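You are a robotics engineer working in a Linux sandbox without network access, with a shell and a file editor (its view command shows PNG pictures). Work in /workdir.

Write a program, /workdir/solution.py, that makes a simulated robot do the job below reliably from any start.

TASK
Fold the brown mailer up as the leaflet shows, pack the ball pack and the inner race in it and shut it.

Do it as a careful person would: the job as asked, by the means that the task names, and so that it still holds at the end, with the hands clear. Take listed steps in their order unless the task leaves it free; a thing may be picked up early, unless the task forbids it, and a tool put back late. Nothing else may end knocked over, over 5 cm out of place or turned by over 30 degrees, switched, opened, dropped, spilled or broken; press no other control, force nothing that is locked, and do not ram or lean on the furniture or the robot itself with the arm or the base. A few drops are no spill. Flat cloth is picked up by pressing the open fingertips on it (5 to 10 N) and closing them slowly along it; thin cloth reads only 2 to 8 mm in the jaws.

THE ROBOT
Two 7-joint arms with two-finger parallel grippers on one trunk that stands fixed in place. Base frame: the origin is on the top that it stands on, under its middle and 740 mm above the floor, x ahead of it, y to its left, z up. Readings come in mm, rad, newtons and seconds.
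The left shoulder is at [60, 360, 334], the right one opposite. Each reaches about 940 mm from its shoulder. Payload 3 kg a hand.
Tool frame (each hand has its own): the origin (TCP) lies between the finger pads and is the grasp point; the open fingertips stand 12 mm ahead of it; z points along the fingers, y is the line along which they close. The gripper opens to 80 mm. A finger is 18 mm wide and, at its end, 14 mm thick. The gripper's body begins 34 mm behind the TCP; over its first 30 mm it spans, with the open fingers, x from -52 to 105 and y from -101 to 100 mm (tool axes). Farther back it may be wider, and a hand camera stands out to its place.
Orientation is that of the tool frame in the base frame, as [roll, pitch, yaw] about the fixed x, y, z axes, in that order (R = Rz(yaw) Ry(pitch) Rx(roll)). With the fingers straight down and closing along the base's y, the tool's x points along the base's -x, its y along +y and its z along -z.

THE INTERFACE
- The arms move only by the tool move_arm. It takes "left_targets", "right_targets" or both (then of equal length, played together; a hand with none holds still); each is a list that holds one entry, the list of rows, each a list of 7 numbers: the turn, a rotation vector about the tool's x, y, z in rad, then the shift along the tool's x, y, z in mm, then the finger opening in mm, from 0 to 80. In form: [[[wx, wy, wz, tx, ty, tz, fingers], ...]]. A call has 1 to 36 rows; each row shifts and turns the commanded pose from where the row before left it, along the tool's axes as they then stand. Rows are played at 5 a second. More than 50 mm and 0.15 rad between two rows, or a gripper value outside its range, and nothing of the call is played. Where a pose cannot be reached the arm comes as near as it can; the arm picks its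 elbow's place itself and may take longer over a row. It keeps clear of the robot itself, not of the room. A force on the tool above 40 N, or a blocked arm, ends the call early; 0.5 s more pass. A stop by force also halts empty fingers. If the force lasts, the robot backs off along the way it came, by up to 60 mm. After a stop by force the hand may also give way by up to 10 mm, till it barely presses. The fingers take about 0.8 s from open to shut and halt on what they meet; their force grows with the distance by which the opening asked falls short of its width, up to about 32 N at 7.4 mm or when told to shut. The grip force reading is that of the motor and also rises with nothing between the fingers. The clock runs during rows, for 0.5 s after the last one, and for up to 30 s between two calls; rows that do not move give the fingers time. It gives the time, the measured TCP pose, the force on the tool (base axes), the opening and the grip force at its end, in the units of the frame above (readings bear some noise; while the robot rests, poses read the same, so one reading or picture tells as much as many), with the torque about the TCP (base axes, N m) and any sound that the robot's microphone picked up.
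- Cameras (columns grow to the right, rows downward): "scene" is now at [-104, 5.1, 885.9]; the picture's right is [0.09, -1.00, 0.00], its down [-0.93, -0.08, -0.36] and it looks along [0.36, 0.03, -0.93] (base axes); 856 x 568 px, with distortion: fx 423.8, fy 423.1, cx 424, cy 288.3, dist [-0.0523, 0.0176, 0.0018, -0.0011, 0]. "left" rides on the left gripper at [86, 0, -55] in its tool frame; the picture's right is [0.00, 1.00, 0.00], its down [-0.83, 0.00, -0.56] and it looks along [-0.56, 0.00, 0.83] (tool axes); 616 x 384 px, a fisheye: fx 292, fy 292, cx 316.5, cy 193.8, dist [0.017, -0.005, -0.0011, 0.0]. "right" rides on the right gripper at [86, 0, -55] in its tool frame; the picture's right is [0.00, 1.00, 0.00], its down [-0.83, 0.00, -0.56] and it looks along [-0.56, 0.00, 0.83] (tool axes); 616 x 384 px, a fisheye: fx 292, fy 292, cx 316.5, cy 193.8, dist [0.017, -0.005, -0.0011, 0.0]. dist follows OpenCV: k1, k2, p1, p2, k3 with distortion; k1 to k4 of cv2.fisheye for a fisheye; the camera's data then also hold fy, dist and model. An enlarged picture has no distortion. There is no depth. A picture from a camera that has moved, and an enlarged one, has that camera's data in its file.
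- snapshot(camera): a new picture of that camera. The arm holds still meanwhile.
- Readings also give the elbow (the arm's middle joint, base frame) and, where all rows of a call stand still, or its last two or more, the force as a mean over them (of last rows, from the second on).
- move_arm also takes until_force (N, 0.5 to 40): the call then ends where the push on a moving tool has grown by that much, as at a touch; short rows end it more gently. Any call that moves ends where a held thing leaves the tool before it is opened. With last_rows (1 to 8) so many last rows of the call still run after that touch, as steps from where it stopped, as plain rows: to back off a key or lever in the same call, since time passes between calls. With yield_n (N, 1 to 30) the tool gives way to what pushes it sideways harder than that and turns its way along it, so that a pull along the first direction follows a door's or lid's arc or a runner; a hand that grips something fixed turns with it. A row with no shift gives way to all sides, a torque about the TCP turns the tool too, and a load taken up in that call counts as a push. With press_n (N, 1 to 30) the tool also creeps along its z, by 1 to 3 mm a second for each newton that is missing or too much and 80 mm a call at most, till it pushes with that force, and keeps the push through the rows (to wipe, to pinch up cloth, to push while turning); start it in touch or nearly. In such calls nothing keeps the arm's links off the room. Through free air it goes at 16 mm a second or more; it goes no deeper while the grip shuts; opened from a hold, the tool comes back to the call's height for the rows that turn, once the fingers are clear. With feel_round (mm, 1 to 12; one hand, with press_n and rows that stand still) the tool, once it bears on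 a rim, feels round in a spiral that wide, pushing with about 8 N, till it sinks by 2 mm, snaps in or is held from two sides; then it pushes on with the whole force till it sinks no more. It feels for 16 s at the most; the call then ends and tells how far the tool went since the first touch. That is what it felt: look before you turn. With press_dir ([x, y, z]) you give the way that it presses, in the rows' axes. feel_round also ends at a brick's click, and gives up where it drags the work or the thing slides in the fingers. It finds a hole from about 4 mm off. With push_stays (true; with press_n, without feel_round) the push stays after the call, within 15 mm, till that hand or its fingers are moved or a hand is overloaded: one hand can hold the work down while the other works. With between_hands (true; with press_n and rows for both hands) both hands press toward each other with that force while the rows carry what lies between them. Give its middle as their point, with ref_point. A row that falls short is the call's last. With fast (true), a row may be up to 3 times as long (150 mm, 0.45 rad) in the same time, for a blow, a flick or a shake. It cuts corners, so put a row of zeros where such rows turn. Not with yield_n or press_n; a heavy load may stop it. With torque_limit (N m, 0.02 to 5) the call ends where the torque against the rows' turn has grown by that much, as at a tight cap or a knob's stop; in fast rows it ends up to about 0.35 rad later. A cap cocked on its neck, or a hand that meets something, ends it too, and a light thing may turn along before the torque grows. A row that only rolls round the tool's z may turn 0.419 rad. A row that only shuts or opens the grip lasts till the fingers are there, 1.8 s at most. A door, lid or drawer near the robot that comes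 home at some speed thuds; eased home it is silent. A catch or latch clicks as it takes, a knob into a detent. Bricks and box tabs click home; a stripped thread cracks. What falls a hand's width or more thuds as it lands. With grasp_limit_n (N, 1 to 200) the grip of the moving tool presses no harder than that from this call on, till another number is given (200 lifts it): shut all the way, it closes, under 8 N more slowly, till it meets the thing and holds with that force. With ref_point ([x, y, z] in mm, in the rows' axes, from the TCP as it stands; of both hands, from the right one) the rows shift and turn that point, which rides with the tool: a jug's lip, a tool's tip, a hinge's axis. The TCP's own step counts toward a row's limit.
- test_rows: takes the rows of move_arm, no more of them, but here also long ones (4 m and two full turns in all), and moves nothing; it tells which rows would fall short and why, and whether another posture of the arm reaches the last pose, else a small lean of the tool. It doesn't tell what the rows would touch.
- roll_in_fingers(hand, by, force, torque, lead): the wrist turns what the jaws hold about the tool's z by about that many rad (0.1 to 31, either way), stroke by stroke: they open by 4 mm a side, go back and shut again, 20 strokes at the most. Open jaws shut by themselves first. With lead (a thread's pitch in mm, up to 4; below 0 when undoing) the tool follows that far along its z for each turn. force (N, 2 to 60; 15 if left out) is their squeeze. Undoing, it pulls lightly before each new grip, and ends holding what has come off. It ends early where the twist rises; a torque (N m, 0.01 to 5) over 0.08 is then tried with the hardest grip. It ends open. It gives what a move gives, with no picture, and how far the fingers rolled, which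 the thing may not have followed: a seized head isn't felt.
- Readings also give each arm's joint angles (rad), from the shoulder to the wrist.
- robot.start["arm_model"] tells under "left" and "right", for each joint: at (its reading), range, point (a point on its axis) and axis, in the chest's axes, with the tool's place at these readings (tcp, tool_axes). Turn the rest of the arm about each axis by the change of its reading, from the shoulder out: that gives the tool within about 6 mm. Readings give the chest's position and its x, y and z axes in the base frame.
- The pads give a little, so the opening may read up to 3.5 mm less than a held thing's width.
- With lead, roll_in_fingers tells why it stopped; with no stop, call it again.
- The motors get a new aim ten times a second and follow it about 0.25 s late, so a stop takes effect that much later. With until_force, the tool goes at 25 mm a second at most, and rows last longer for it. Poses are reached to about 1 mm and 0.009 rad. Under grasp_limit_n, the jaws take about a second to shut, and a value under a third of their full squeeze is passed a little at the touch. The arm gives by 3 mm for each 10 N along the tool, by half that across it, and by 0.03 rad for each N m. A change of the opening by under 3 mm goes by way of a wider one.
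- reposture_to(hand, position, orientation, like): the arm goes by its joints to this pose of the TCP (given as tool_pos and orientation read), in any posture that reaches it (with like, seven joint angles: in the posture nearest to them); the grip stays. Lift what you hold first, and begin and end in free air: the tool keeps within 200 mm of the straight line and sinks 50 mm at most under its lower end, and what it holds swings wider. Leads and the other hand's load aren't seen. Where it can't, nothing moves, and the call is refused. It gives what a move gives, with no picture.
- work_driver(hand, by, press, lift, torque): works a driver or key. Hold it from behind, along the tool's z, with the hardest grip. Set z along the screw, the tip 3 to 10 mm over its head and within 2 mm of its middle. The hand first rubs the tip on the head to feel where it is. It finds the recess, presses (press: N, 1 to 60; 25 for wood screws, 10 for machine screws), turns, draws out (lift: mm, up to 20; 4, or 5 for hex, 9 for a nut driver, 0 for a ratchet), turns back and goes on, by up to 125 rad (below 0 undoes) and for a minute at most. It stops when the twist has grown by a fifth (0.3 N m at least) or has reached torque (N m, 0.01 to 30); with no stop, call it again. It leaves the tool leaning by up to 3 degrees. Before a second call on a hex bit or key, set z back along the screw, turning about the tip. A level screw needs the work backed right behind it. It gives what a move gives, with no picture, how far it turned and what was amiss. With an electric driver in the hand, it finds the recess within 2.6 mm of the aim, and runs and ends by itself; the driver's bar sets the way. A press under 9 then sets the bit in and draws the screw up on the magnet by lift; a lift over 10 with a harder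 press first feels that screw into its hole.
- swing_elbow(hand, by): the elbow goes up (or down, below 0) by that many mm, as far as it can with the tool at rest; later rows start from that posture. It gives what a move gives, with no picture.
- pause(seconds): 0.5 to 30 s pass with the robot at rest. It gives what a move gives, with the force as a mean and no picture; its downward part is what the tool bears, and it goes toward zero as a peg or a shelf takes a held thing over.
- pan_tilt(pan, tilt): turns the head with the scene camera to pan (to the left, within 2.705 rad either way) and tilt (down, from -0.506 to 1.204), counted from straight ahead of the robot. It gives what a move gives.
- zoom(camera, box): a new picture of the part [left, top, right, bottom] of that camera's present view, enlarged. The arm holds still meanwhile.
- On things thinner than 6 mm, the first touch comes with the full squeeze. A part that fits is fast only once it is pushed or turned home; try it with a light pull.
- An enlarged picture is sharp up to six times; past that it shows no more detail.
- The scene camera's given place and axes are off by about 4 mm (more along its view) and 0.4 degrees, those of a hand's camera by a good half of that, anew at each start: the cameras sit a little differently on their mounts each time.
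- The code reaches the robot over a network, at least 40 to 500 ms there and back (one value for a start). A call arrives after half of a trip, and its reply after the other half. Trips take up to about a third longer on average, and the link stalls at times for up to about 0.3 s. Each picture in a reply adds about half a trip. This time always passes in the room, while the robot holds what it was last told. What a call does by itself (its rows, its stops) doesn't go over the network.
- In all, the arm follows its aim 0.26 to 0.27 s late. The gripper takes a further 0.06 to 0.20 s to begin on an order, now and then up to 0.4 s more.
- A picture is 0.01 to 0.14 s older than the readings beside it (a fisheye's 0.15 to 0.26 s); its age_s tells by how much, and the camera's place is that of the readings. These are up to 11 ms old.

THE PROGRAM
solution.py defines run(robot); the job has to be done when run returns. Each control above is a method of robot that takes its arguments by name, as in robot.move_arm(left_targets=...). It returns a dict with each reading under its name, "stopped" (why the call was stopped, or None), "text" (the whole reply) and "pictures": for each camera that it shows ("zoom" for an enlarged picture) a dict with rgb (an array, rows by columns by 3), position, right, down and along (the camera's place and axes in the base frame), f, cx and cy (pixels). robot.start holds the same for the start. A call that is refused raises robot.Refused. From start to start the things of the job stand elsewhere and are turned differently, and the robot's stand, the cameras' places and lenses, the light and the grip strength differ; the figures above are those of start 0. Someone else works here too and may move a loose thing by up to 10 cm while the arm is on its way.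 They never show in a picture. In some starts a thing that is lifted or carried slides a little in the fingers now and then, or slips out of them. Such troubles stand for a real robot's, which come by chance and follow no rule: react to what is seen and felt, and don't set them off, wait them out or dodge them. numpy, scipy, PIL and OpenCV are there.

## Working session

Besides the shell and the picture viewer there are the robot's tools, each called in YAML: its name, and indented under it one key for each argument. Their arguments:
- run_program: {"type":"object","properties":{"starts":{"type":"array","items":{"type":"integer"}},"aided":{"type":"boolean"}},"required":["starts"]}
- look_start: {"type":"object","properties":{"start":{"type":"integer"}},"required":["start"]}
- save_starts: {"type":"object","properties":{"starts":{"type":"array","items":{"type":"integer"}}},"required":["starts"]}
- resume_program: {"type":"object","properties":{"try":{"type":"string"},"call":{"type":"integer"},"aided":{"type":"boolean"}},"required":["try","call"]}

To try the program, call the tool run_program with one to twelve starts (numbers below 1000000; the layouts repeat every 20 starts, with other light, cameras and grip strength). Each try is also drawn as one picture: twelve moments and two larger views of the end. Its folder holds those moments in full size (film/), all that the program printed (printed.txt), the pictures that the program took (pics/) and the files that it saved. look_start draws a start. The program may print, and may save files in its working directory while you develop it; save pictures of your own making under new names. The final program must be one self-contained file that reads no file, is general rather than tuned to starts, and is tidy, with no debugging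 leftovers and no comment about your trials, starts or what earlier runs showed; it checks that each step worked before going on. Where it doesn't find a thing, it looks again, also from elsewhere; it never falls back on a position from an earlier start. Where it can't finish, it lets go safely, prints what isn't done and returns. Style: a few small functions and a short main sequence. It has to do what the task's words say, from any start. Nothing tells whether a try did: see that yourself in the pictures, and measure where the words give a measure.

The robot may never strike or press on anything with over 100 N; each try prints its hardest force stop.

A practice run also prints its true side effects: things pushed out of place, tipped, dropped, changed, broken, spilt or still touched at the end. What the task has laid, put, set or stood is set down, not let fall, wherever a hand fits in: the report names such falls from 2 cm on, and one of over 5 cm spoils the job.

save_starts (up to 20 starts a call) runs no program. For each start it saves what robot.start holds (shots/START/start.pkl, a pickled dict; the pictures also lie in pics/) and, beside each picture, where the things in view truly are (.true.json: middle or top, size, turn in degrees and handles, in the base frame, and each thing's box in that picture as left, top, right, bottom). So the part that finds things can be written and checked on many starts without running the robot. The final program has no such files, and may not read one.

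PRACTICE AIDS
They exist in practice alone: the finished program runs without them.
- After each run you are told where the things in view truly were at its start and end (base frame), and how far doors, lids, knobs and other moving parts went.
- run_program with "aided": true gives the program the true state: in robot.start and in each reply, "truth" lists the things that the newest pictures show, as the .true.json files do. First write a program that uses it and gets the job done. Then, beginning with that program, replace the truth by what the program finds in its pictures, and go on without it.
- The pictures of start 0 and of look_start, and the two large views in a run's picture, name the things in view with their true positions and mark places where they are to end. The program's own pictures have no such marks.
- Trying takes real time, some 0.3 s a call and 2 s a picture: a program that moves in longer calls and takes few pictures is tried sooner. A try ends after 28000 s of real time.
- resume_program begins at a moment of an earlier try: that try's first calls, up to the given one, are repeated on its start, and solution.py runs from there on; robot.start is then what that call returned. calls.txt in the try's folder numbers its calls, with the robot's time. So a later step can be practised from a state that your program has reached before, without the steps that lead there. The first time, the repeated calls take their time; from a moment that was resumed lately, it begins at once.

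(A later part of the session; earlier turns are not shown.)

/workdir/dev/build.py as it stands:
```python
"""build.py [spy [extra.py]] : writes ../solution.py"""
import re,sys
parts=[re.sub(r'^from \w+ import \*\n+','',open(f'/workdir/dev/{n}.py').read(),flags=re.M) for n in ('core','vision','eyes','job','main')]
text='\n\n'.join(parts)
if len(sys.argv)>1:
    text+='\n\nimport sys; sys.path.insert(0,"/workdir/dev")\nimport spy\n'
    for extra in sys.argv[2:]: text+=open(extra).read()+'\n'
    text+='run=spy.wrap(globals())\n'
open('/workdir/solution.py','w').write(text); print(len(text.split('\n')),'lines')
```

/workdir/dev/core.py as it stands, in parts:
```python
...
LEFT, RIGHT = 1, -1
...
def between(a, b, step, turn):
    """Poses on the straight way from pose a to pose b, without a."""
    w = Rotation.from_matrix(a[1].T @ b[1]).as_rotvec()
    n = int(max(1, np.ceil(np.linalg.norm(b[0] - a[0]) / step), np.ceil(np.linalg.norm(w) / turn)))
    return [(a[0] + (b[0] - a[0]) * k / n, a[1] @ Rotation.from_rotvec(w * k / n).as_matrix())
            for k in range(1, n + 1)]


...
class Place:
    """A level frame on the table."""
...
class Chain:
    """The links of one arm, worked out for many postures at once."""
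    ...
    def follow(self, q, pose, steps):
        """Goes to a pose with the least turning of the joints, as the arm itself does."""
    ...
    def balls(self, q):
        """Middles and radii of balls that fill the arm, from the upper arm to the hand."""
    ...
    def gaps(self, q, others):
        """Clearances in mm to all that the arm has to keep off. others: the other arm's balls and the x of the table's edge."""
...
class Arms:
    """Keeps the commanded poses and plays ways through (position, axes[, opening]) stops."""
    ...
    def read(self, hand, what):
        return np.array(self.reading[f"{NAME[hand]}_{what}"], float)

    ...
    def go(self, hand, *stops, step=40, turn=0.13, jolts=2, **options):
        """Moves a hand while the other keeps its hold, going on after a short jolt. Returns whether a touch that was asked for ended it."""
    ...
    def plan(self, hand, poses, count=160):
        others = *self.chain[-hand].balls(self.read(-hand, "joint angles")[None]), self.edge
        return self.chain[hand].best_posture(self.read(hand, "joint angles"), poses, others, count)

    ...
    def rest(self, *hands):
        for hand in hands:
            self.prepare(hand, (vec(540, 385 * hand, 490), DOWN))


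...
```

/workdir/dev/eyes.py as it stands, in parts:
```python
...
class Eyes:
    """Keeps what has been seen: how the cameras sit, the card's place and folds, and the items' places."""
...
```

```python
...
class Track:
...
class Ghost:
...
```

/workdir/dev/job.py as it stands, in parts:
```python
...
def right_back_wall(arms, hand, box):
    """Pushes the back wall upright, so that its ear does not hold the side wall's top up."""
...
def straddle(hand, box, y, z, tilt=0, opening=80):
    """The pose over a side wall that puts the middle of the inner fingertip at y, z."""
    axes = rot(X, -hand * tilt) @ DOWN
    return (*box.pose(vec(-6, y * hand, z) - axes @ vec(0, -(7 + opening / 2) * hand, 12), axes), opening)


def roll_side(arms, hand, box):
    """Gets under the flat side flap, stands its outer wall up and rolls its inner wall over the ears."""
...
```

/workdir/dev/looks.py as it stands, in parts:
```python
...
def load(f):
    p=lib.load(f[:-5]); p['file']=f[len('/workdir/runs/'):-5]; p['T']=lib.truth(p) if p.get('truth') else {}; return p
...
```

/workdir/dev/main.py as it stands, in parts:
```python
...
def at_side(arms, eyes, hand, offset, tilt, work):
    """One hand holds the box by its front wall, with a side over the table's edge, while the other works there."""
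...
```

run_program:
  starts: [45]
  aided: true

```text
start 45: the program ran to its end; ended at 247 s after 185 calls; force stops 0; side effects: none; picture: runs/056_start45/film.png
truly, at the start (base frame, mm): brown mailer middle [198.0, -24.0, 2.0], turned 118.0 degrees; ball pack middle [225.0, 319.0, 10.0], turned 93.0 degrees; brown mailer inside top [195.0, -26.0, 3.0], turned 118.0 degrees; inner race middle [224.0, -289.0, 10.0], turned 145.0 degrees; brown mailer left inner wall middle [292.0, -198.0, 2.0], turned to 0.0 degrees (shut 90.0, open 0.0); brown mailer left wall top middle [275.0, -167.0, 2.0], turned to 0.0 degrees (shut 90.0, open 0.0); brown mailer left front ear middle [330.0, -84.0, 2.0], turned to -0.0 degrees (shut 90.0, open 0.0); brown mailer left outer wall middle [258.0, -135.0, 2.0], turned to -0.0 degrees (shut 90.0, open 0.0); brown mailer front wall middle [276.0, 18.0, 2.0], turned to 0.0 degrees (shut 90.0, open 0.0); brown mailer left back ear middle [176.0, -167.0, 2.0], turned to 0.0 degrees (shut 90.0, open 0.0)
truly, at the end (base frame, mm): brown mailer middle [198.0, -24.0, 2.0], turned 118.0 degrees; ball pack middle [225.0, 319.0, 10.0], turned 93.0 degrees; brown mailer inside top [195.0, -26.0, 3.0], turned 118.0 degrees; inner race middle [224.0, -289.0, 10.0], turned 145.0 degrees
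truly, parts that move: brown mailer left inner wall turns from 90 (shut) to 0 (open) degrees: 0 at the start, 0 to 0 on the way, 0 at the end; brown mailer left wall top turns from 90 (shut) to 0 (open) degrees: 0 at the start, 0 to 0 on the way, 0 at the end; brown mailer left front ear turns from 90 (shut) to 0 (open) degrees: -0 at the start, -0 to -0 on the way, -0 at the end; brown mailer left outer wall turns from 90 (shut) to 0 (open) degrees: -0 at the start, -0 to -0 on the way, -0 at the end; brown mailer front wall turns from 90 (shut) to 0 (open) degrees: 0 at the start, 0 to 0 on the way, 0 at the end; brown mailer left back ear turns from 90 (shut) to 0 (open) degrees: 0 at the start, 0 to 0 on the way, 0 at the end; brown mailer right front ear turns from 90 (shut) to 0 (open) degrees: -0 at the start, -0 to -0 on the way, -0 at the end; brown mailer right outer wall turns from 90 (shut) to 0 (open) degrees: -0 at the start, -0 to -0 on the way, -0 at the end
```

```bash
cd /workdir/dev; grep "^  Q" $(ls -d ../runs/* | tail -1)/log.txt | sed 's/, /,/g' | awk '/==/{n=0} {n++; if (n<3 || (n>7 && n<26)) print}' | cut -c1-170
```

```text
  Q ==  350 1
  Q [423. 255.  45.] 1.2 [0.2,0.44,-0.2,2.43,0.98,1.09,-1.33] [1.35,0.2,-0.05,2.81,0.74,-0.04,-0.52] gap 284 13 14 cell 74
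  Q [385. 184. 121.] 1.7 [0.3,0.11,-0.1,2.62,1.01,1.02,-1.12] [1.35,0.2,-0.05,2.81,0.74,-0.04,-0.52] gap 202 13 11 cell 88
  Q [380. 174. 131.] 1.2 [0.38,-0.01,-0.03,2.7,0.92,0.78,-0.93] [1.35,0.2,-0.05,2.81,0.74,-0.05,-0.52] gap 168 13 11 cell 90
  Q [374. 163. 140.] 1.3 [0.43,-0.1,0.06,2.77,0.72,0.59,-0.63] [1.35,0.2,-0.05,2.81,0.74,-0.05,-0.52] gap 138 13 11 cell 93
  Q [368. 152. 149.] 1.2 [0.4,-0.16,0.19,2.81,0.35,0.5,-0.21] [1.35,0.2,-0.05,2.81,0.74,-0.05,-0.52] gap 108 13 11 cell 96
  Q [365. 146. 153.] 1.4 [0.38,-0.18,0.25,2.82,0.21,0.49,-0.06] [1.35,0.2,-0.05,2.81,0.74,-0.05,-0.52] gap 96 13 11 cell 98
  Q [356. 130. 152.] 1.2 [0.37,-0.17,0.32,2.81,0.11,0.5,0.09] [1.35,0.2,-0.05,2.81,0.74,-0.04,-0.52] gap 74 13 11 cell 99
  Q [350. 118. 143.] 1.2 [0.38,-0.12,0.34,2.8,0.09,0.46,0.14] [1.35,0.2,-0.05,2.81,0.74,-0.04,-0.52] gap 60 13 11 cell 104
  Q [345. 109. 129.] 1.2 [0.38,-0.07,0.36,2.79,0.06,0.41,0.19] [1.35,0.2,-0.05,2.81,0.74,-0.04,-0.52] gap 49 13 11 cell 110
  Q [343. 105. 115.] 1.2 [0.37,-0.01,0.36,2.79,0.01,0.36,0.23] [1.35,0.2,-0.05,2.81,0.74,-0.04,-0.52] gap 48 13 11 cell 115
  Q [342. 103. 106.] 1.1 [0.37,0.02,0.36,2.79,-0.02,0.33,0.26] [1.35,0.2,-0.05,2.81,0.74,-0.04,-0.52] gap 48 13 11 cell 117
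  Q [341. 101.  92.] 1.2 [0.38,0.08,0.35,2.78,-0.09,0.29,0.32] [1.35,0.2,-0.05,2.81,0.74,-0.04,-0.52] gap 45 13 13 cell 120
  Q [337.  94.  79.] 1.2 [0.43,0.13,0.29,2.76,-0.27,0.28,0.49] [1.35,0.2,-0.05,2.81,0.74,-0.04,-0.52] gap 33 13 13 cell 125
  Q [335.  89.  70.] 1.0 [0.5,0.17,0.23,2.73,-0.41,0.28,0.62] [1.35,0.2,-0.05,2.81,0.74,-0.04,-0.52] gap 25 13 13 cell 129
  Q [337.  93.  69.] 1.2 [0.49,0.17,0.23,2.74,-0.41,0.28,0.61] [1.35,0.2,-0.05,2.81,0.74,-0.05,-0.52] gap 29 13 14 cell 128
  Q [339.  97.  69.] 1.8 [0.48,0.17,0.22,2.74,-0.41,0.27,0.61] [1.35,0.2,-0.05,2.81,0.74,-0.04,-0.52] gap 32 13 14 cell 128
  Q [337.  94.  68.] 1.2 [0.49,0.17,0.22,2.73,-0.41,0.28,0.62] [1.35,0.2,-0.05,2.81,0.74,-0.04,-0.52] gap 29 13 13 cell 129
  Q [337.  94.  68.] 0.8 [0.49,0.17,0.22,2.73,-0.41,0.28,0.62] [1.35,0.2,-0.05,2.81,0.74,-0.04,-0.52] gap 29 13 13 cell 129
  Q [338.  96.  68.] 1.8 [0.42,0.17,0.28,2.76,-0.3,0.23,0.5] [1.35,0.2,-0.05,2.81,0.74,-0.04,-0.52] gap 34 13 14 cell 127
  Q ==  350 -1
  Q [ 423. -255.   45.] 1.2 [0.28,0.44,-0.27,2.43,1.01,1.11,-1.34] [1.34,0.19,-0.03,2.81,0.72,-0.05,-0.49] gap 282 12 14 cell 76
  Q [ 385. -184.  121.] 1.7 [0.41,0.12,-0.21,2.62,1.02,1.03,-1.13] [1.34,0.19,-0.03,2.81,0.72,-0.05,-0.49] gap 202 12 11 cell 93
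  Q [ 380. -174.  131.] 1.2 [0.5,-0.01,-0.15,2.71,0.92,0.78,-0.92] [1.34,0.19,-0.03,2.81,0.72,-0.05,-0.49] gap 169 12 11 cell 90
  Q [ 374. -163.  140.] 1.4 [0.54,-0.1,-0.05,2.78,0.7,0.58,-0.62] [1.34,0.19,-0.03,2.81,0.72,-0.05,-0.49] gap 137 12 11 cell 89
  Q [ 368. -152.  149.] 1.2 [0.51,-0.16,0.08,2.82,0.31,0.48,-0.18] [1.34,0.19,-0.03,2.81,0.72,-0.05,-0.49] gap 106 12 11 cell 92
  Q [ 365. -146.  153.] 1.4 [0.48,-0.17,0.14,2.82,0.17,0.48,-0.03] [1.34,0.19,-0.03,2.81,0.72,-0.05,-0.49] gap 96 12 11 cell 94
  Q [ 356. -130.  152.] 1.2 [0.47,-0.16,0.21,2.8,0.07,0.49,0.12] [1.34,0.19,-0.03,2.81,0.72,-0.05,-0.49] gap 73 12 11 cell 96
  Q [ 350. -118.  143.] 1.2 [0.48,-0.12,0.23,2.8,0.06,0.46,0.17] [1.34,0.19,-0.03,2.81,0.72,-0.05,-0.49] gap 60 12 11 cell 101
  Q [ 345. -109.  129.] 1.2 [0.49,-0.07,0.25,2.79,0.04,0.42,0.2] [1.34,0.19,-0.03,2.81,0.72,-0.05,-0.49] gap 51 12 11 cell 108
  Q [ 343. -105.  115.] 1.2 [0.49,-0.02,0.26,2.79,0.01,0.37,0.24] [1.34,0.19,-0.03,2.81,0.72,-0.05,-0.49] gap 47 12 11 cell 115
  Q [ 342. -103.  106.] 1.1 [0.48,0.02,0.25,2.79,-0.01,0.34,0.26] [1.34,0.19,-0.03,2.81,0.72,-0.05,-0.49] gap 49 12 11 cell 117
  Q [ 341. -101.   92.] 1.2 [0.49,0.07,0.25,2.78,-0.06,0.3,0.3] [1.34,0.19,-0.03,2.81,0.72,-0.05,-0.49] gap 42 12 12 cell 121
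  Q [337. -94.  79.] 1.2 [0.54,0.13,0.2,2.76,-0.22,0.27,0.46] [1.34,0.19,-0.03,2.81,0.72,-0.05,-0.49] gap 31 12 12 cell 126
  Q [335. -89.  70.] 1.0 [0.59,0.16,0.15,2.73,-0.34,0.28,0.58] [1.34,0.19,-0.03,2.81,0.72,-0.05,-0.49] gap 22 12 12 cell 130
  Q [337. -93.  69.] 1.2 [0.58,0.16,0.15,2.74,-0.35,0.27,0.58] [1.34,0.19,-0.03,2.81,0.72,-0.05,-0.49] gap 27 12 12 cell 130
  Q [339. -97.  69.] 1.8 [0.58,0.16,0.14,2.74,-0.35,0.27,0.57] [1.34,0.19,-0.03,2.81,0.72,-0.05,-0.49] gap 31 12 12 cell 130
  Q [337. -94.  68.] 1.2 [0.58,0.17,0.14,2.74,-0.35,0.27,0.58] [1.34,0.19,-0.03,2.81,0.72,-0.05,-0.49] gap 28 12 12 cell 131
  Q [337. -94.  68.] 0.8 [0.58,0.17,0.14,2.74,-0.35,0.27,0.58] [1.34,0.19,-0.03,2.81,0.72,-0.05,-0.49] gap 28 12 12 cell 131
  Q [338. -96.  68.] 1.7 [0.51,0.17,0.21,2.75,-0.23,0.23,0.45] [1.34,0.19,-0.03,2.81,0.72,-0.05,-0.49] gap 33 12 12 cell 129
  Q ==  400 1
  Q [473. 255.  45.] 2.0 [-0.17,0.5,0.16,2.29,0.8,1.02,-1.18] [1.16,0.22,-0.02,2.76,0.55,-0.02,-0.49] gap 282 13 14 cell 36
  Q [435. 184. 121.] 1.8 [-0.1,0.22,0.26,2.48,0.9,1.01,-1.04] [1.16,0.22,-0.02,2.76,0.55,-0.02,-0.48] gap 203 13 11 cell 68
  Q [430. 174. 131.] 1.3 [-0.02,0.09,0.3,2.57,0.83,0.81,-0.89] [1.16,0.22,-0.02,2.76,0.55,-0.02,-0.48] gap 171 13 11 cell 85
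  Q [424. 163. 140.] 1.3 [0.06,0.01,0.35,2.63,0.65,0.64,-0.63] [1.16,0.22,-0.02,2.76,0.55,-0.02,-0.48] gap 139 13 11 cell 99
  Q [418. 152. 149.] 1.2 [0.1,-0.05,0.41,2.68,0.33,0.52,-0.26] [1.16,0.22,-0.02,2.76,0.55,-0.02,-0.48] gap 108 13 11 cell 107
  Q [415. 146. 153.] 1.6 [0.1,-0.06,0.44,2.68,0.18,0.51,-0.1] [1.16,0.22,-0.02,2.76,0.55,-0.02,-0.48] gap 96 13 11 cell 109
  Q [406. 130. 152.] 1.2 [0.11,-0.06,0.48,2.68,0.07,0.51,0.04] [1.16,0.22,-0.02,2.76,0.54,-0.02,-0.48] gap 75 13 11 cell 114
  Q [400. 118. 143.] 1.3 [0.13,-0.02,0.5,2.68,0.04,0.48,0.1] [1.16,0.22,-0.02,2.76,0.54,-0.02,-0.48] gap 60 13 11 cell 115
  Q [395. 109. 129.] 1.2 [0.13,0.02,0.5,2.68,-0.01,0.44,0.16] [1.16,0.22,-0.02,2.76,0.54,-0.02,-0.48] gap 51 13 11 cell 116
  Q [393. 105. 115.] 1.2 [0.14,0.08,0.49,2.67,-0.08,0.4,0.22] [1.16,0.22,-0.02,2.76,0.54,-0.02,-0.48] gap 49 13 11 cell 118
  Q [392. 103. 106.] 1.0 [0.15,0.11,0.48,2.67,-0.13,0.37,0.25] [1.16,0.22,-0.02,2.76,0.54,-0.02,-0.48] gap 50 13 11 cell 119
  Q [391. 101.  92.] 1.2 [0.17,0.16,0.45,2.66,-0.2,0.34,0.31] [1.16,0.22,-0.02,2.76,0.54,-0.02,-0.48] gap 45 13 13 cell 120
  Q [387.  94.  79.] 1.2 [0.24,0.21,0.38,2.64,-0.34,0.32,0.45] [1.16,0.22,-0.02,2.76,0.54,-0.02,-0.48] gap 34 13 13 cell 124
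  Q [385.  89.  70.] 1.1 [0.32,0.24,0.32,2.62,-0.46,0.33,0.57] [1.16,0.22,-0.02,2.76,0.54,-0.02,-0.48] gap 25 13 13 cell 128
  Q [387.  93.  69.] 1.2 [0.31,0.24,0.31,2.62,-0.46,0.33,0.56] [1.16,0.22,-0.02,2.76,0.54,-0.02,-0.48] gap 30 13 13 cell 128
  Q [389.  97.  69.] 1.7 [0.3,0.24,0.31,2.62,-0.46,0.33,0.55] [1.16,0.22,-0.02,2.76,0.54,-0.02,-0.48] gap 34 13 13 cell 127
  Q [387.  94.  68.] 1.3 [0.31,0.24,0.31,2.62,-0.46,0.33,0.56] [1.16,0.22,-0.02,2.76,0.54,-0.02,-0.48] gap 30 13 13 cell 128
  Q [387.  94.  68.] 0.8 [0.31,0.24,0.31,2.62,-0.46,0.33,0.56] [1.16,0.22,-0.02,2.76,0.54,-0.02,-0.48] gap 30 13 13 cell 128
  Q [388.  96.  68.] 1.7 [0.24,0.25,0.36,2.64,-0.37,0.29,0.46] [1.16,0.22,-0.02,2.76,0.54,-0.02,-0.48] gap 35 13 13 cell 125
```

```bash
cd /workdir/dev; for s in 44 45 48 50 52 55; do grep -n "" /dev/null; python - <<EOF
import re
L=[l.split() for l in open('/workdir/runs/055_start$s/log.txt') if l[0].isdigit()]
T={int(l.split()[0]):float(l.split()[1]) for l in open('/workdir/runs/055_start$s/calls.txt') if l[0].isdigit() or l.strip()[:1].isdigit()}
out=[]
for l in L:
    if l[3].startswith('roll_side:759'):
        t=float(l[1]); k=min(T,key=lambda k:abs(T[k]-t)); out.append([round(T[j]-T[j-1],1) for j in range(k-2,k+3)])
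print($s,out)
EOF
done
cat > x3.py <<'EOF'
def run(robot):
    arms=Arms(robot); eyes=Eyes(arms); arms.rest(LEFT,RIGHT)
    eyes.folds={'front':53,'back':90}; eyes.seen={'front':48}
    send=arms.send; read=arms.read
    arms.read=lambda h,w: 2.7 if w=='finger_gap' else read(h,w)
    def send2(tracks,options):
        t0=arms.reading['time']; r=send(tracks,options)
        if len(tracks)==2:
            h=[k for k in tracks if k not in arms.holding][0]; q=read(h,'joint angles'); qo=read(-h,'joint angles')
            (m,ra),(mo,ro)=arms.chain[h].balls(q[None]),arms.chain[-h].balls(qo[None])
            d=np.linalg.norm(m[0][:,None]-mo[0],axis=2)-ra[:,None]-ro; k=np.unravel_index(d.argmin(),d.shape)
            spy.log('  Q',arms.aim[h][0].round(),'%.1f'%(arms.reading['time']-t0-0.2*len(tracks[h])),q.round(2).tolist(),qo.round(2).tolist(),'gap %.0f %d %d'%(d.min(),*k),'cell %.0f'%(538-abs(m[0][:,1])-ra).min())
        return r
    arms.send=send2
    for edge,hand in (350,LEFT),(349,LEFT),(351,LEFT),(350,RIGHT),(400,LEFT):
        arms.edge=edge; eyes.box=Place(min(edge-52,335)+6,0,0); spy.log('  Q == ',edge,hand)
        def work(a,h,b):
            right_back_wall(a,h,b); roll_side(a,h,b); a.go(h,straddle(h,b,62,130,0,40),straddle(h,b,180,210,0,40))
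        try: at_side(arms,eyes,hand,64,-10,work)
        except (Failed,robot.Refused) as e: print(e); return
EOF
python build.py spy x3.py
```

```text
44 [[2.1, 5.9, 4.5, 2.5, 2.7], [2.2, 5.9, 3.7, 2.5, 2.1]]
45 [[1.8, 5.6, 6.3, 2.2, 1.9]]
48 [[1.9, 5.7, 3.5, 2.4, 1.9], [1.9, 5.7, 3.5, 2.3, 2.6]]
50 [[1.9, 5.9, 3.4, 2.3, 1.9], [1.9, 5.7, 3.5, 2.3, 2.0]]
52 [[1.9, 5.7, 3.5, 2.3, 1.9], [1.9, 5.8, 3.5, 2.2, 2.0]]
55 [[1.8, 5.8, 3.5, 2.2, 1.8], [1.8, 5.6, 3.4, 2.2, 1.8]]
1114 lines
```

run_program:
  starts: [45]
  aided: true

```text
start 45: the program ran to its end; ended at 46 s after 16 calls; force stops 0; side effects: none; picture: runs/057_start45/film.png
truly, at the start (base frame, mm): brown mailer middle [198.0, -24.0, 2.0], turned 118.0 degrees; ball pack middle [225.0, 319.0, 10.0], turned 93.0 degrees; brown mailer inside top [195.0, -26.0, 3.0], turned 118.0 degrees; inner race middle [224.0, -289.0, 10.0], turned 145.0 degrees; brown mailer left inner wall middle [292.0, -198.0, 2.0], turned to 0.0 degrees (shut 90.0, open 0.0); brown mailer left wall top middle [275.0, -167.0, 2.0], turned to 0.0 degrees (shut 90.0, open 0.0); brown mailer left front ear middle [330.0, -84.0, 2.0], turned to -0.0 degrees (shut 90.0, open 0.0); brown mailer left outer wall middle [258.0, -135.0, 2.0], turned to -0.0 degrees (shut 90.0, open 0.0); brown mailer front wall middle [276.0, 18.0, 2.0], turned to 0.0 degrees (shut 90.0, open 0.0); brown mailer left back ear middle [176.0, -167.0, 2.0], turned to 0.0 degrees (shut 90.0, open 0.0)
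truly, at the end (base frame, mm): brown mailer middle [198.0, -24.0, 2.0], turned 118.0 degrees; ball pack middle [225.0, 319.0, 10.0], turned 93.0 degrees; brown mailer inside top [195.0, -26.0, 3.0], turned 118.0 degrees; inner race middle [224.0, -289.0, 10.0], turned 145.0 degrees; brown mailer front wall middle [276.0, 18.0, 2.0], turned to 0.0 degrees (shut 90.0, open 0.0); brown mailer back wall middle [120.0, -67.0, 2.0], turned to -0.0 degrees (shut 90.0, open 0.0); brown mailer left outer wall middle [258.0, -135.0, 2.0], turned to -0.0 degrees (shut 90.0, open 0.0); brown mailer left front ear middle [330.0, -84.0, 2.0], turned to -0.0 degrees (shut 90.0, open 0.0); brown mailer right outer wall middle [138.0, 87.0, 2.0], turned to -0.0 degrees (shut 90.0, open 0.0); brown mailer right front ear middle [221.0, 119.0, 2.0], turned to -0.0 degrees (shut 90.0, open 0.0); brown mailer left back ear middle [176.0, -167.0, 2.0], turned to 0.0 degrees (shut 90.0, open 0.0); brown mailer left wall top middle [275.0, -167.0, 2.0], turned to 0.0 degrees (shut 90.0, open 0.0); brown mailer right back ear middle [67.0, 35.0, 2.0], turned to 0.0 degrees (shut 90.0, open 0.0); brown mailer right wall top middle [121.0, 118.0, 2.0], turned to 0.0 degrees (shut 90.0, open 0.0); brown mailer left inner wall middle [292.0, -198.0, 2.0], turned to 0.0 degrees (shut 90.0, open 0.0); brown mailer right inner wall middle [105.0, 149.0, 2.0], turned to 0.0 degrees (shut 90.0, open 0.0)
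truly, parts that move: brown mailer left inner wall turns from 90 (shut) to 0 (open) degrees: 0 at the start, 0 to 0 on the way, 0 at the end; brown mailer left wall top turns from 90 (shut) to 0 (open) degrees: 0 at the start, 0 to 0 on the way, 0 at the end; brown mailer left front ear turns from 90 (shut) to 0 (open) degrees: -0 at the start, -0 to -0 on the way, -0 at the end; brown mailer left outer wall turns from 90 (shut) to 0 (open) degrees: -0 at the start, -0 to -0 on the way, -0 at the end; brown mailer front wall turns from 90 (shut) to 0 (open) degrees: 0 at the start, 0 to 0 on the way, 0 at the end; brown mailer left back ear turns from 90 (shut) to 0 (open) degrees: 0 at the start, 0 to 0 on the way, 0 at the end; brown mailer right front ear turns from 90 (shut) to 0 (open) degrees: -0 at the start, -0 to -0 on the way, -0 at the end; brown mailer right outer wall turns from 90 (shut) to 0 (open) degrees: -0 at the start, -0 to -0 on the way, -0 at the end
stopped in row 5 (left hand): the arm was blocked (forearm on something outside); the commanded pose is now the measured one
```

```bash
cd /workdir/dev; grep "^  Q" $(ls -d ../runs/* | tail -1)/log.txt | sed 's/, /,/g' | awk '/==/{n=0} {n++; if (n<2 || n>4) print}' | cut -c1-170
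```

```text
  Q ==  350 1
  Q [405. 222. -12.] 0.6 [0.03,0.58,0.07,2.42,1.04,0.91,-1.38] [0.78,0.45,0.59,2.56,1.67,-0.28,-1.48] gap 242 3 5 cell 73
  Q [365. 146. 123.] 0.9 [0.29,-0.06,0.33,2.82,0.2,0.38,-0.06] [0.78,0.45,0.59,2.56,1.67,-0.28,-1.48] gap 96 13 11 cell 112
  Q [342. 103.  76.] 3.3 [2.58,-0.39,-2.05,2.7,-0.95,0.43,0.92] [0.78,0.45,0.59,2.56,1.67,-0.28,-1.48] gap 49 13 11 cell 52
  Q [347. 117. 162.] 1.2 [1.8,-0.42,-1.21,2.75,-0.71,0.68,0.68] [0.78,0.45,0.59,2.56,1.66,-0.28,-1.47] gap 65 13 10 cell -8
```

```bash
cd /workdir/dev; cat > g20.py <<'EOF'
from core import *
import pickle
S=pickle.load(open('/workdir/shots/0/start.pkl','rb')); L,R=Chain(S,1),Chain(S,-1)
np.set_printoptions(precision=0,suppress=True,linewidth=200)
def show(tag,ql,qr):
    (m,ra),(mo,ro)=L.balls(np.array([ql])),R.balls(np.array([qr]))
    d=np.linalg.norm(m[0][:,None]-mo[0],axis=2)-ra[:,None]-ro
    def mn(a,b):
        s=d[a][:,b]; k=np.unravel_index(s.argmin(),s.shape); return '%4.0f(%d,%d)'%(s.min(),np.arange(16)[a][k[0]],np.arange(16)[b][k[1]])
    A,W,H=slice(0,6),slice(6,12),slice(12,16)
    print(tag,'arm-arm',mn(A,A),'arm-wrist',mn(A,W),mn(W,A),'wrist-wrist',mn(W,W),'hand-arm',mn(H,A),mn(A,H),'hand-wrist',mn(H,W),mn(W,H))
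    return m[0],mo[0]
if __name__=='__main__':
    w=[0.37,0.02,0.36,2.79,-0.02,0.33,0.26]
    a=show('ok A   ',w,[1.35,0.2,-0.05,2.81,0.74,-0.04,-0.52])
    show('ok A2  ',[0.5,0.17,0.23,2.73,-0.41,0.28,0.62],[1.35,0.2,-0.05,2.81,0.74,-0.04,-0.52])
    b=show('swing B',w,[0.78,0.45,0.59,2.56,1.67,-0.28,-1.48])
    show('B before',[0.29,-0.06,0.33,2.82,0.2,0.38,-0.06],[0.78,0.45,0.59,2.56,1.67,-0.28,-1.48])
    show('B after',[2.58,-0.39,-2.05,2.7,-0.95,0.43,0.92],[0.78,0.45,0.59,2.56,1.67,-0.28,-1.48])
    show('400    ',[0.15,0.11,0.48,2.67,-0.13,0.37,0.25],[1.16,0.22,-0.02,2.76,0.54,-0.02,-0.48])
    rest=[0.14,-0.18,0,2.28,0,1.04,0.14]
    show('refused',rest,[0.21,0.23,0.96,1.89,-0.28,1.29,-0.34])
    show('refused',[-0.44,-0.21,0.56,2.28,0.13,1.05,0.05],[0.42,0.15,0.65,1.92,-0.19,1.26,-0.46])
    show('ok     ',rest,[0.35,0.17,0.77,1.91,-0.21,1.27,-0.4])
    print(a[0][:12].T); print(a[1][:12].T); print(b[1][:12].T)
    print(np.round(R.low,2).tolist(),np.round(R.high,2).tolist())
EOF
python g20.py; grep -h "repo grip_front" ../runs/055_start4[48]/log.txt | cut -c1-130
```

```text
ok A    arm-arm  248(4,5) arm-wrist  255(5,9)  205(8,5) wrist-wrist  104(11,11) hand-arm  277(13,5)  360(5,12) hand-wrist   49(13,11)  131(11,14)
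ok A2   arm-arm  234(4,5) arm-wrist  225(5,9)  201(9,5) wrist-wrist   72(11,11) hand-arm  298(13,5)  331(5,14) hand-wrist   46(13,11)   90(11,14)
swing B arm-arm  180(5,5) arm-wrist  220(5,6)  105(8,5) wrist-wrist   67(7,6) hand-arm  203(13,5)  384(5,12) hand-wrist   48(13,11)  150(11,14)
B before arm-arm  211(5,5) arm-wrist  245(5,6)  135(7,5) wrist-wrist  102(7,6) hand-arm  211(13,5)  408(5,12) hand-wrist   99(13,11)  203(11,14)
B after arm-arm  245(5,5) arm-wrist  264(5,6)  130(9,5) wrist-wrist  104(10,6) hand-arm  232(13,5)  397(5,14) hand-wrist   53(13,11)  133(11,14)
400     arm-arm  258(4,5) arm-wrist  255(5,9)  213(8,5) wrist-wrist  102(11,11) hand-arm  282(13,5)  356(5,12) hand-wrist   48(13,11)  128(11,14)
refused arm-arm  258(3,5) arm-wrist  122(5,9)  328(7,5) wrist-wrist   75(7,9) hand-arm  397(15,5)  241(0,12) hand-wrist  120(15,11)  138(7,13)
refused arm-arm  229(3,5) arm-wrist  125(5,9)  320(7,5) wrist-wrist   64(7,9) hand-arm  396(15,5)  261(5,14) hand-wrist  118(15,11)  139(11,13)
ok      arm-arm  256(3,5) arm-wrist  132(5,9)  330(7,5) wrist-wrist   75(7,9) hand-arm  400(15,5)  253(0,12) hand-wrist  121(15,11)  143(11,13)
[[ 63.  66. 169.  86. 208. 275. 325. 269. 300. 342. 342. 342.]
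 [359. 358. 349. 257. 230. 244. 217. 157. 125. 106. 105. 105.]
 [492. 650. 648. 649. 587. 473. 312. 312. 327. 341. 291. 236.]]
[[  67.   74.   36.  155.  121.   97.   97.  141.  178.  206.  210.  214.]
 [-329. -299. -204. -237. -130.  -68.  -35. -104.  -85.  -53.  -45.  -37.]
 [ 489.  644.  627.  628.  545.  431.  263.  257.  277.  298.  248.  194.]]
[[ 109.  158.  111.  228.  176.  176.  150.  119.  158.  203.  206.  211.]
 [-312. -263. -172. -202.  -86.   -5.   50.  -24.  -45.  -52.  -44.  -36.]
 [ 476.  619.  604.  574.  515.  411.  251.  237.  251.  268.  219.  165.]]
[-2.86, -1.73, -2.86, 0.1, -2.86, -0.58, -3.65] [2.86, 1.73, 2.86, 3.04, 2.86, 3.12, 2.08]
85 198 repo grip_front_w:650 r p[355.2,13.2,185.9] F[-1,0,0] g0.1 [-0.4,0.4,1.3,2.3,-0.6,1.0,-3.4]  | F58 @273,-29,2 y90 t0
125 340 repo grip_front_w:650 r p[322.4,130.1,319.9] F[0,0,1] g71.8 [0.2,0.2,1.0,1.9,-0.3,1.3,-0.3]  | lbe-36 B96 F52 rbe-36 @266,
156 427 repo grip_front_w:650 l p[360.1,-60.0,319.7] F[0,0,0] g0.0 [0.7,0.0,0.3,2.1,-0.1,1.2,-0.5]  | rbe-36 B88 F58 lbe84 lfe88 @
183 508 repo grip_front_w:650 r p[363.0,59.7,319.8] F[0,-1,0] g0.0 [0.2,-0.2,0.7,2.3,0.3,0.9,-0.8]  | lbe84 B89 lfe87 F58 rbe83 rf
210 591 repo grip_front_w:650 l p[355.1,-60.9,320.0] F[0,1,0] g40.2 [0.0,-0.2,0.9,2.3,0.4,0.9,-0.9]  | rbe83 B89 lt80 rfe85 F89 lb
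279 761 repo grip_front_w:650 l p[356.2,-57.8,320.7] F[0,1,1] g60.9 [0.9,-0.2,0.0,2.3,0.2,0.8,-0.7]  | rt82 rbe90 ri97 B90 ro90 lt
300 816 repo grip_front_w:650 r p[356.4,60.9,319.6] F[0,0,0] g0.2 [0.8,-0.2,0.1,2.3,0.2,0.8,-0.8]  | rw98 lt81 lbe90 li98 B91 lo90
320 869 repo grip_front_w:650 r p[354.5,59.9,320.1] F[0,0,0] g70.3 [0.7,-0.2,0.3,2.3,0.2,0.8,-0.8]  | lw96 rw98 lt81 lbe90 li98 B8
79 172 repo grip_front_w:650 r p[434.2,116.4,185.2] F[0,0,1] g0.0 [0.2,0.6,0.8,1.8,-0.6,1.1,-3.5]  | F54 @348,71,2 y93 t0
123 319 repo grip_front_w:650 r p[362.0,107.1,319.8] F[0,0,0] g72.3 [0.4,0.1,0.7,1.9,-0.2,1.3,-0.5]  | B95 lbe-35 F51 rbe-35 @303,
150 390 repo grip_front_w:650 r p[405.8,59.5,319.7] F[1,-1,0]T0.15 g69.9 [0.7,0.1,0.2,2.0,-0.1,1.2,-0.6]  | lbe88 B88 lfe82 F54 rb
181 470 repo grip_front_w:650 l p[406.4,-62.6,320.3] F[1,0,0] g0.0 [0.8,0.1,0.1,2.0,-0.1,1.2,-0.6]  | rbe-34 B88 lbe88 F54 lfe88 @
208 546 repo grip_front_w:650 r p[404.0,59.6,319.7] F[1,-1,0] g0.1 [0.0,-0.1,0.8,2.2,0.2,0.9,-0.8]  | lbe88 B88 lfe88 rbe80 F54 rf
235 626 repo grip_front_w:650 l p[396.2,-61.6,319.4] F[0,0,-1] g40.1 [0.1,-0.1,0.8,2.2,0.2,0.9,-0.9]  | rbe80 B90 lt82 rfe84 F83 l
304 785 repo grip_front_w:650 l p[397.1,-61.5,320.2] F[0,0,0] g60.4 [0.7,-0.1,0.2,2.2,0.2,0.9,-0.8]  | rt80 rbe90 ri99 B88 ro90 lt
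324 836 repo grip_front_w:650 r p[395.0,59.0,320.1] F[0,0,0] g0.2 [0.5,-0.1,0.4,2.2,0.2,0.9,-0.8]  | rw94 lt82 lbe90 B91 li97 lo90
343 884 repo grip_front_w:650 r p[397.3,61.1,320.2] F[-1,-1,0] g70.3 [0.8,-0.1,0.1,2.2,0.2,0.9,-0.8]  | lw91 rw94 lt82 lbe90 B89 l
```

```bash
cd /workdir/dev; cat > g21.py <<'EOF'
from main import *
from ghost import Ghost,Track
import ghost,sys
np.set_printoptions(precision=2,suppress=True,linewidth=220)
Track.quiet=True
def trace(ch,q,poses,others):
    q=q[None]; out={}; qs=[]
    for a,b in zip(poses,poses[1:]):
        for pose in between(a,b,40,0.2):
            q,miss=ch.follow(q,pose,3)
            for k,v in ch.gaps(q,others).items(): out[k]=min(out.get(k,999),v.min())
        qs.append((np.linalg.norm(b[0][1]*ch.hand-0)+1000*(b[0][2]>60),q[0]))
    return {k:int(v) for k,v in out.items() if v<60},qs
for edge in 350,400:
  for offset,tilt in (64,-10),(25,10),(8,-10):
    G=Ghost(); arms=Arms(G); arms.edge=edge; arms.rest(LEFT,RIGHT); eyes=Eyes(arms)
    eyes.folds={'front':53,'back':90}; eyes.seen={'front':48 if offset>8 else 88}; eyes.box=Place(min(edge-52,335)+6,0,0)
    got=[]
    def prep(h,*poses): got.extend(poses); raise Failed
    arms.prepare=prep
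    try: at_side(arms,eyes,LEFT,offset,tilt,None)
    except Failed: pass
    ch=arms.chain[RIGHT]; others=*arms.chain[LEFT].balls(arms.read(LEFT,'joint angles')[None]),edge
    best,room=arms.plan(RIGHT,got); print('==',edge,offset,'chosen',best,room)
    k=np.argmin([abs(Rotation.from_matrix(p[1]@got[0][1].T).as_rotvec()[2]+0.49) for p in got])
    for q3 in -0.4,-0.2,0,0.2,0.4,0.6,0.8:
        seed=best.copy(); seed[0]+=seed[2]-q3; seed[2]=q3
        q=ch.follow(seed[None],got[0],20)[0][0]; g,qs=trace(ch,q,got,others); st=qs[k-1][1]
        print(q[:3],g,'station',st,'wrist y',ch.balls(st[None])[0][0,5:10,1].round())
EOF
OMP_NUM_THREADS=1 python g21.py
```

```text
== 350 64 chosen [ 0.22 -0.18  0.68  2.3   0.29  0.87 -0.85] 9.51955297231735
[ 1.27 -0.15 -0.35] {'cell': 33, 'mast': -13, 'elbow': 50, 'stops': 1} station [ 1.98  0.41 -0.56  2.63  1.61  0.15 -1.21] wrist y [ -3.  33. -47. -57. -51.]
[ 1.08 -0.14 -0.16] {'cell': 39, 'mast': 16, 'elbow': 53, 'stops': 2} station [ 1.59  0.36 -0.19  2.63  1.55  0.01 -1.22] wrist y [ -6.  34. -46. -57. -51.]
[ 0.88 -0.14  0.03] {'cell': 49, 'mast': 29, 'elbow': 58, 'stops': 4} station [ 1.25  0.35  0.13  2.64  1.45 -0.1  -1.16] wrist y [-11.  30. -51. -59. -51.]
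[ 0.69 -0.14  0.23] {'cell': 53, 'mast': 29, 'elbow': 56, 'stops': 6} station [ 0.92  0.43  0.45  2.51  1.89 -0.23 -1.68] wrist y [  1.  60.  -7. -36. -51.]
[ 0.49 -0.15  0.42] {'mast': 29, 'leaflet': 57, 'elbow': 48, 'twist': 28, 'stops': -101} station [ 1.    0.43  0.33  2.43  2.21 -0.22 -2.02] wrist y [  2.  64.  17. -22. -51.]
[ 0.3  -0.17  0.61] {'cell': 58, 'mast': 24, 'leaflet': 49, 'stops': 9} station [ 0.46  0.59  0.9   2.57  1.55 -0.47 -1.45] wrist y [-15.  49. -26. -46. -51.]
[ 0.11 -0.2   0.79] {'mast': 17, 'leaflet': 39, 'stops': 11} station [ 1.12  0.35  0.25  2.67  1.32 -0.14 -1.05] wrist y [-19.  21. -60. -64. -51.]
== 350 25 chosen [ 1.01  0.01 -0.03  2.07 -0.1   1.22 -0.55] 33.62157864754116
[ 1.38  0.01 -0.4 ] {'mast': 34, 'elbow': 43, 'stops': 47} station [ 1.42  0.37 -0.25  2.51  0.24  0.46 -0.13] wrist y [-24.  21. -26.  10.  55.]
[ 1.18  0.01 -0.2 ] {'mast': 34, 'elbow': 50, 'stops': 47} station [ 1.24  0.36 -0.1   2.52  0.1   0.45 -0.03] wrist y [-35.  11. -30.   9.  55.]
[0.98 0.01 0.  ] {'mast': 33, 'elbow': 57, 'stops': 47} station [ 1.06  0.35  0.06  2.52 -0.03  0.45  0.06] wrist y [-47.   1. -33.   8.  55.]
[0.78 0.01 0.2 ] {'mast': 32, 'stops': 47} station [ 0.88  0.36  0.21  2.51 -0.17  0.45  0.16] wrist y [-59.  -8. -35.   8.  55.]
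[0.58 0.01 0.4 ] {'mast': 31, 'stops': 47} station [ 0.71  0.38  0.36  2.51 -0.31  0.47  0.26] wrist y [-71. -17. -36.   8.  55.]
[0.38 0.01 0.6 ] {'mast': 28, 'stops': 47} station [ 0.55  0.41  0.5   2.5  -0.44  0.49  0.36] wrist y [-83. -25. -37.   8.  55.]
[0.18 0.01 0.8 ] {'mast': 14, 'stops': 47} station [ 0.4   0.46  0.62  2.49 -0.57  0.53  0.45] wrist y [-95. -32. -36.   9.  55.]
== 350 8 chosen [ 0.76 -0.14  0.16  2.3   0.17  0.85 -0.76] 24.356652175822592
[ 1.3  -0.15 -0.38] {'cell': 36, 'mast': 17, 'elbow': 37, 'stops': 31} station [ 1.57  0.41 -0.24  2.55  1.12  0.05 -0.84] wrist y [  8.  49. -29. -23.  -2.]
[ 1.11 -0.14 -0.19] {'cell': 40, 'mast': 20, 'elbow': 39, 'stops': 31} station [ 1.48  0.4  -0.16  2.57  1.02  0.02 -0.76] wrist y [  1.  42. -35. -26.  -2.]
[ 0.91 -0.14  0.01] {'cell': 45, 'mast': 22, 'elbow': 42, 'stops': 32} station [ 1.41  0.39 -0.1   2.59  0.91 -0.   -0.68] wrist y [ -6.  33. -42. -29.  -2.]
[ 0.72 -0.14  0.2 ] {'cell': 54, 'mast': 24, 'elbow': 45, 'stops': 32} station [ 1.32  0.38 -0.04  2.61  0.73 -0.03 -0.54] wrist y [-18.  17. -52. -34.  -2.]
[ 0.52 -0.15  0.39] {'mast': 22, 'leaflet': 54, 'elbow': 48, 'stops': 32} station [ 1.24  0.37 -0.01  2.64  0.49 -0.05 -0.34] wrist y [-35.  -5. -64. -39.  -2.]
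[ 0.33 -0.16  0.58] {'mast': 0, 'leaflet': 26, 'elbow': 50, 'stops': 31} station [ 1.19  0.37 -0.01  2.66  0.24 -0.06 -0.14] wrist y [-52. -26. -74. -43.  -2.]
[ 0.14 -0.19  0.76] {'mast': -16, 'leaflet': 14, 'elbow': 50, 'twist': 39, 'stops': 31} station [ 1.16  0.36 -0.02  2.67  0.06 -0.06  0.  ] wrist y [-65. -41. -79. -44.  -2.]
== 400 64 chosen [ 0.01 -0.1   0.84  2.22  0.25  0.88 -0.87] 18.752959426823075
[ 1.24 -0.08 -0.37] {'cell': 48, 'mast': 35, 'elbow': 39, 'stops': 11} station [ 1.63  0.39 -0.37  2.59  1.44  0.1  -1.21] wrist y [ -3.  34. -46. -57. -51.]
[ 1.04 -0.07 -0.18] {'cell': 55, 'mast': 57, 'elbow': 46, 'stops': 12} station [ 1.41  0.37 -0.16  2.6   1.35  0.02 -1.16] wrist y [-10.  30. -51. -59. -51.]
[ 0.84 -0.07  0.02] {'elbow': 51, 'stops': 13} station [ 1.25  0.36 -0.01  2.62  1.24 -0.03 -1.09] wrist y [-17.  23. -57. -62. -51.]
[ 0.64 -0.07  0.22] {'elbow': 54, 'stops': 14} station [ 1.18  0.35  0.06  2.63  1.17 -0.05 -1.03] wrist y [-21.  18. -62. -65. -51.]
[ 0.44 -0.08  0.41] {'elbow': 55, 'stops': 16} station [ 1.15  0.35  0.08  2.64  1.14 -0.06 -1.  ] wrist y [-23.  16. -65. -66. -51.]
[ 0.24 -0.08  0.61] {'mast': 51, 'leaflet': 57, 'elbow': 59, 'stops': 17} station [ 1.08  0.35  0.14  2.66  1.02 -0.08 -0.9 ] wrist y [-31.   7. -73. -70. -51.]
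[ 0.05 -0.1   0.8 ] {'mast': 39, 'leaflet': 49, 'stops': 18} station [ 1.01  0.34  0.17  2.7   0.82 -0.1  -0.74] wrist y [-44. -10. -86. -76. -51.]
== 400 25 chosen [ 0.82  0.07  0.1   1.99 -0.12  1.23 -0.6 ] 45.0
[ 1.32  0.08 -0.4 ] {'mast': 59, 'elbow': 32, 'stops': 55} station [ 1.34  0.41 -0.27  2.43  0.23  0.5  -0.21] wrist y [-17.  30. -22.  11.  55.]
[ 1.12  0.07 -0.2 ] {'elbow': 41, 'stops': 55} station [ 1.17  0.4  -0.12  2.44  0.09  0.49 -0.12] wrist y [-30.  20. -27.  10.  55.]
[ 0.92  0.07 -0.  ] {'elbow': 50, 'stops': 55} station [ 0.99  0.39  0.03  2.44 -0.05  0.49 -0.02] wrist y [-42.   9. -30.   9.  55.]
[0.73 0.07 0.2 ] {'stops': 55} station [ 0.82  0.4   0.18  2.44 -0.18  0.49  0.08] wrist y [-56.  -0. -33.   8.  55.]
[0.53 0.08 0.4 ] {'mast': 57, 'stops': 55} station [ 0.65  0.42  0.33  2.43 -0.31  0.51  0.17] wrist y [-69.  -9. -35.   8.  55.]
[0.33 0.08 0.6 ] {'mast': 53, 'stops': 55} station [ 0.5   0.45  0.46  2.42 -0.44  0.53  0.26] wrist y [-81. -18. -36.   8.  55.]
[0.14 0.1  0.8 ] {'mast': 47, 'stops': 55} station [ 0.36  0.49  0.59  2.41 -0.56  0.57  0.35] wrist y [-94. -25. -37.   8.  55.]
== 400 8 chosen [ 0.58 -0.07  0.28  2.22  0.18  0.87 -0.82] 41.12540315181522
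[ 1.26 -0.08 -0.39] {'cell': 51, 'mast': 42, 'elbow': 26, 'stops': 41} station [ 1.47  0.44 -0.27  2.49  1.04  0.1  -0.87] wrist y [ 10.  53. -26. -22.  -2.]
[ 1.06 -0.07 -0.19] {'cell': 57, 'mast': 51, 'elbow': 31, 'stops': 41} station [ 1.37  0.42 -0.18  2.51  0.92  0.06 -0.78] wrist y [  2.  44. -33. -25.  -2.]
[ 0.86 -0.07  0.  ] {'elbow': 36, 'stops': 41} station [ 1.27  0.41 -0.1   2.53  0.78  0.03 -0.68] wrist y [ -8.  33. -42. -29.  -2.]
[ 0.66 -0.07  0.2 ] {'elbow': 40, 'stops': 41} station [ 1.18  0.4  -0.04  2.56  0.59  0.01 -0.53] wrist y [-22.  17. -52. -34.  -2.]
[ 0.46 -0.08  0.4 ] {'mast': 53, 'elbow': 45, 'stops': 41} station [ 1.09  0.4   0.    2.58  0.35 -0.01 -0.34] wrist y [-39.  -4. -64. -39.  -2.]
[ 0.26 -0.08  0.59] {'mast': 18, 'leaflet': 37, 'elbow': 49, 'stops': 40} station [ 1.02  0.39  0.02  2.59  0.09 -0.02 -0.14] wrist y [-58. -26. -74. -43.  -2.]
[ 0.06 -0.1   0.79] {'mast': 0, 'leaflet': 24, 'elbow': 52, 'twist': 57, 'stops': 39} station [ 0.95  0.39  0.04  2.59 -0.15 -0.02  0.06] wrist y [-76. -47. -81. -45.  -2.]
```

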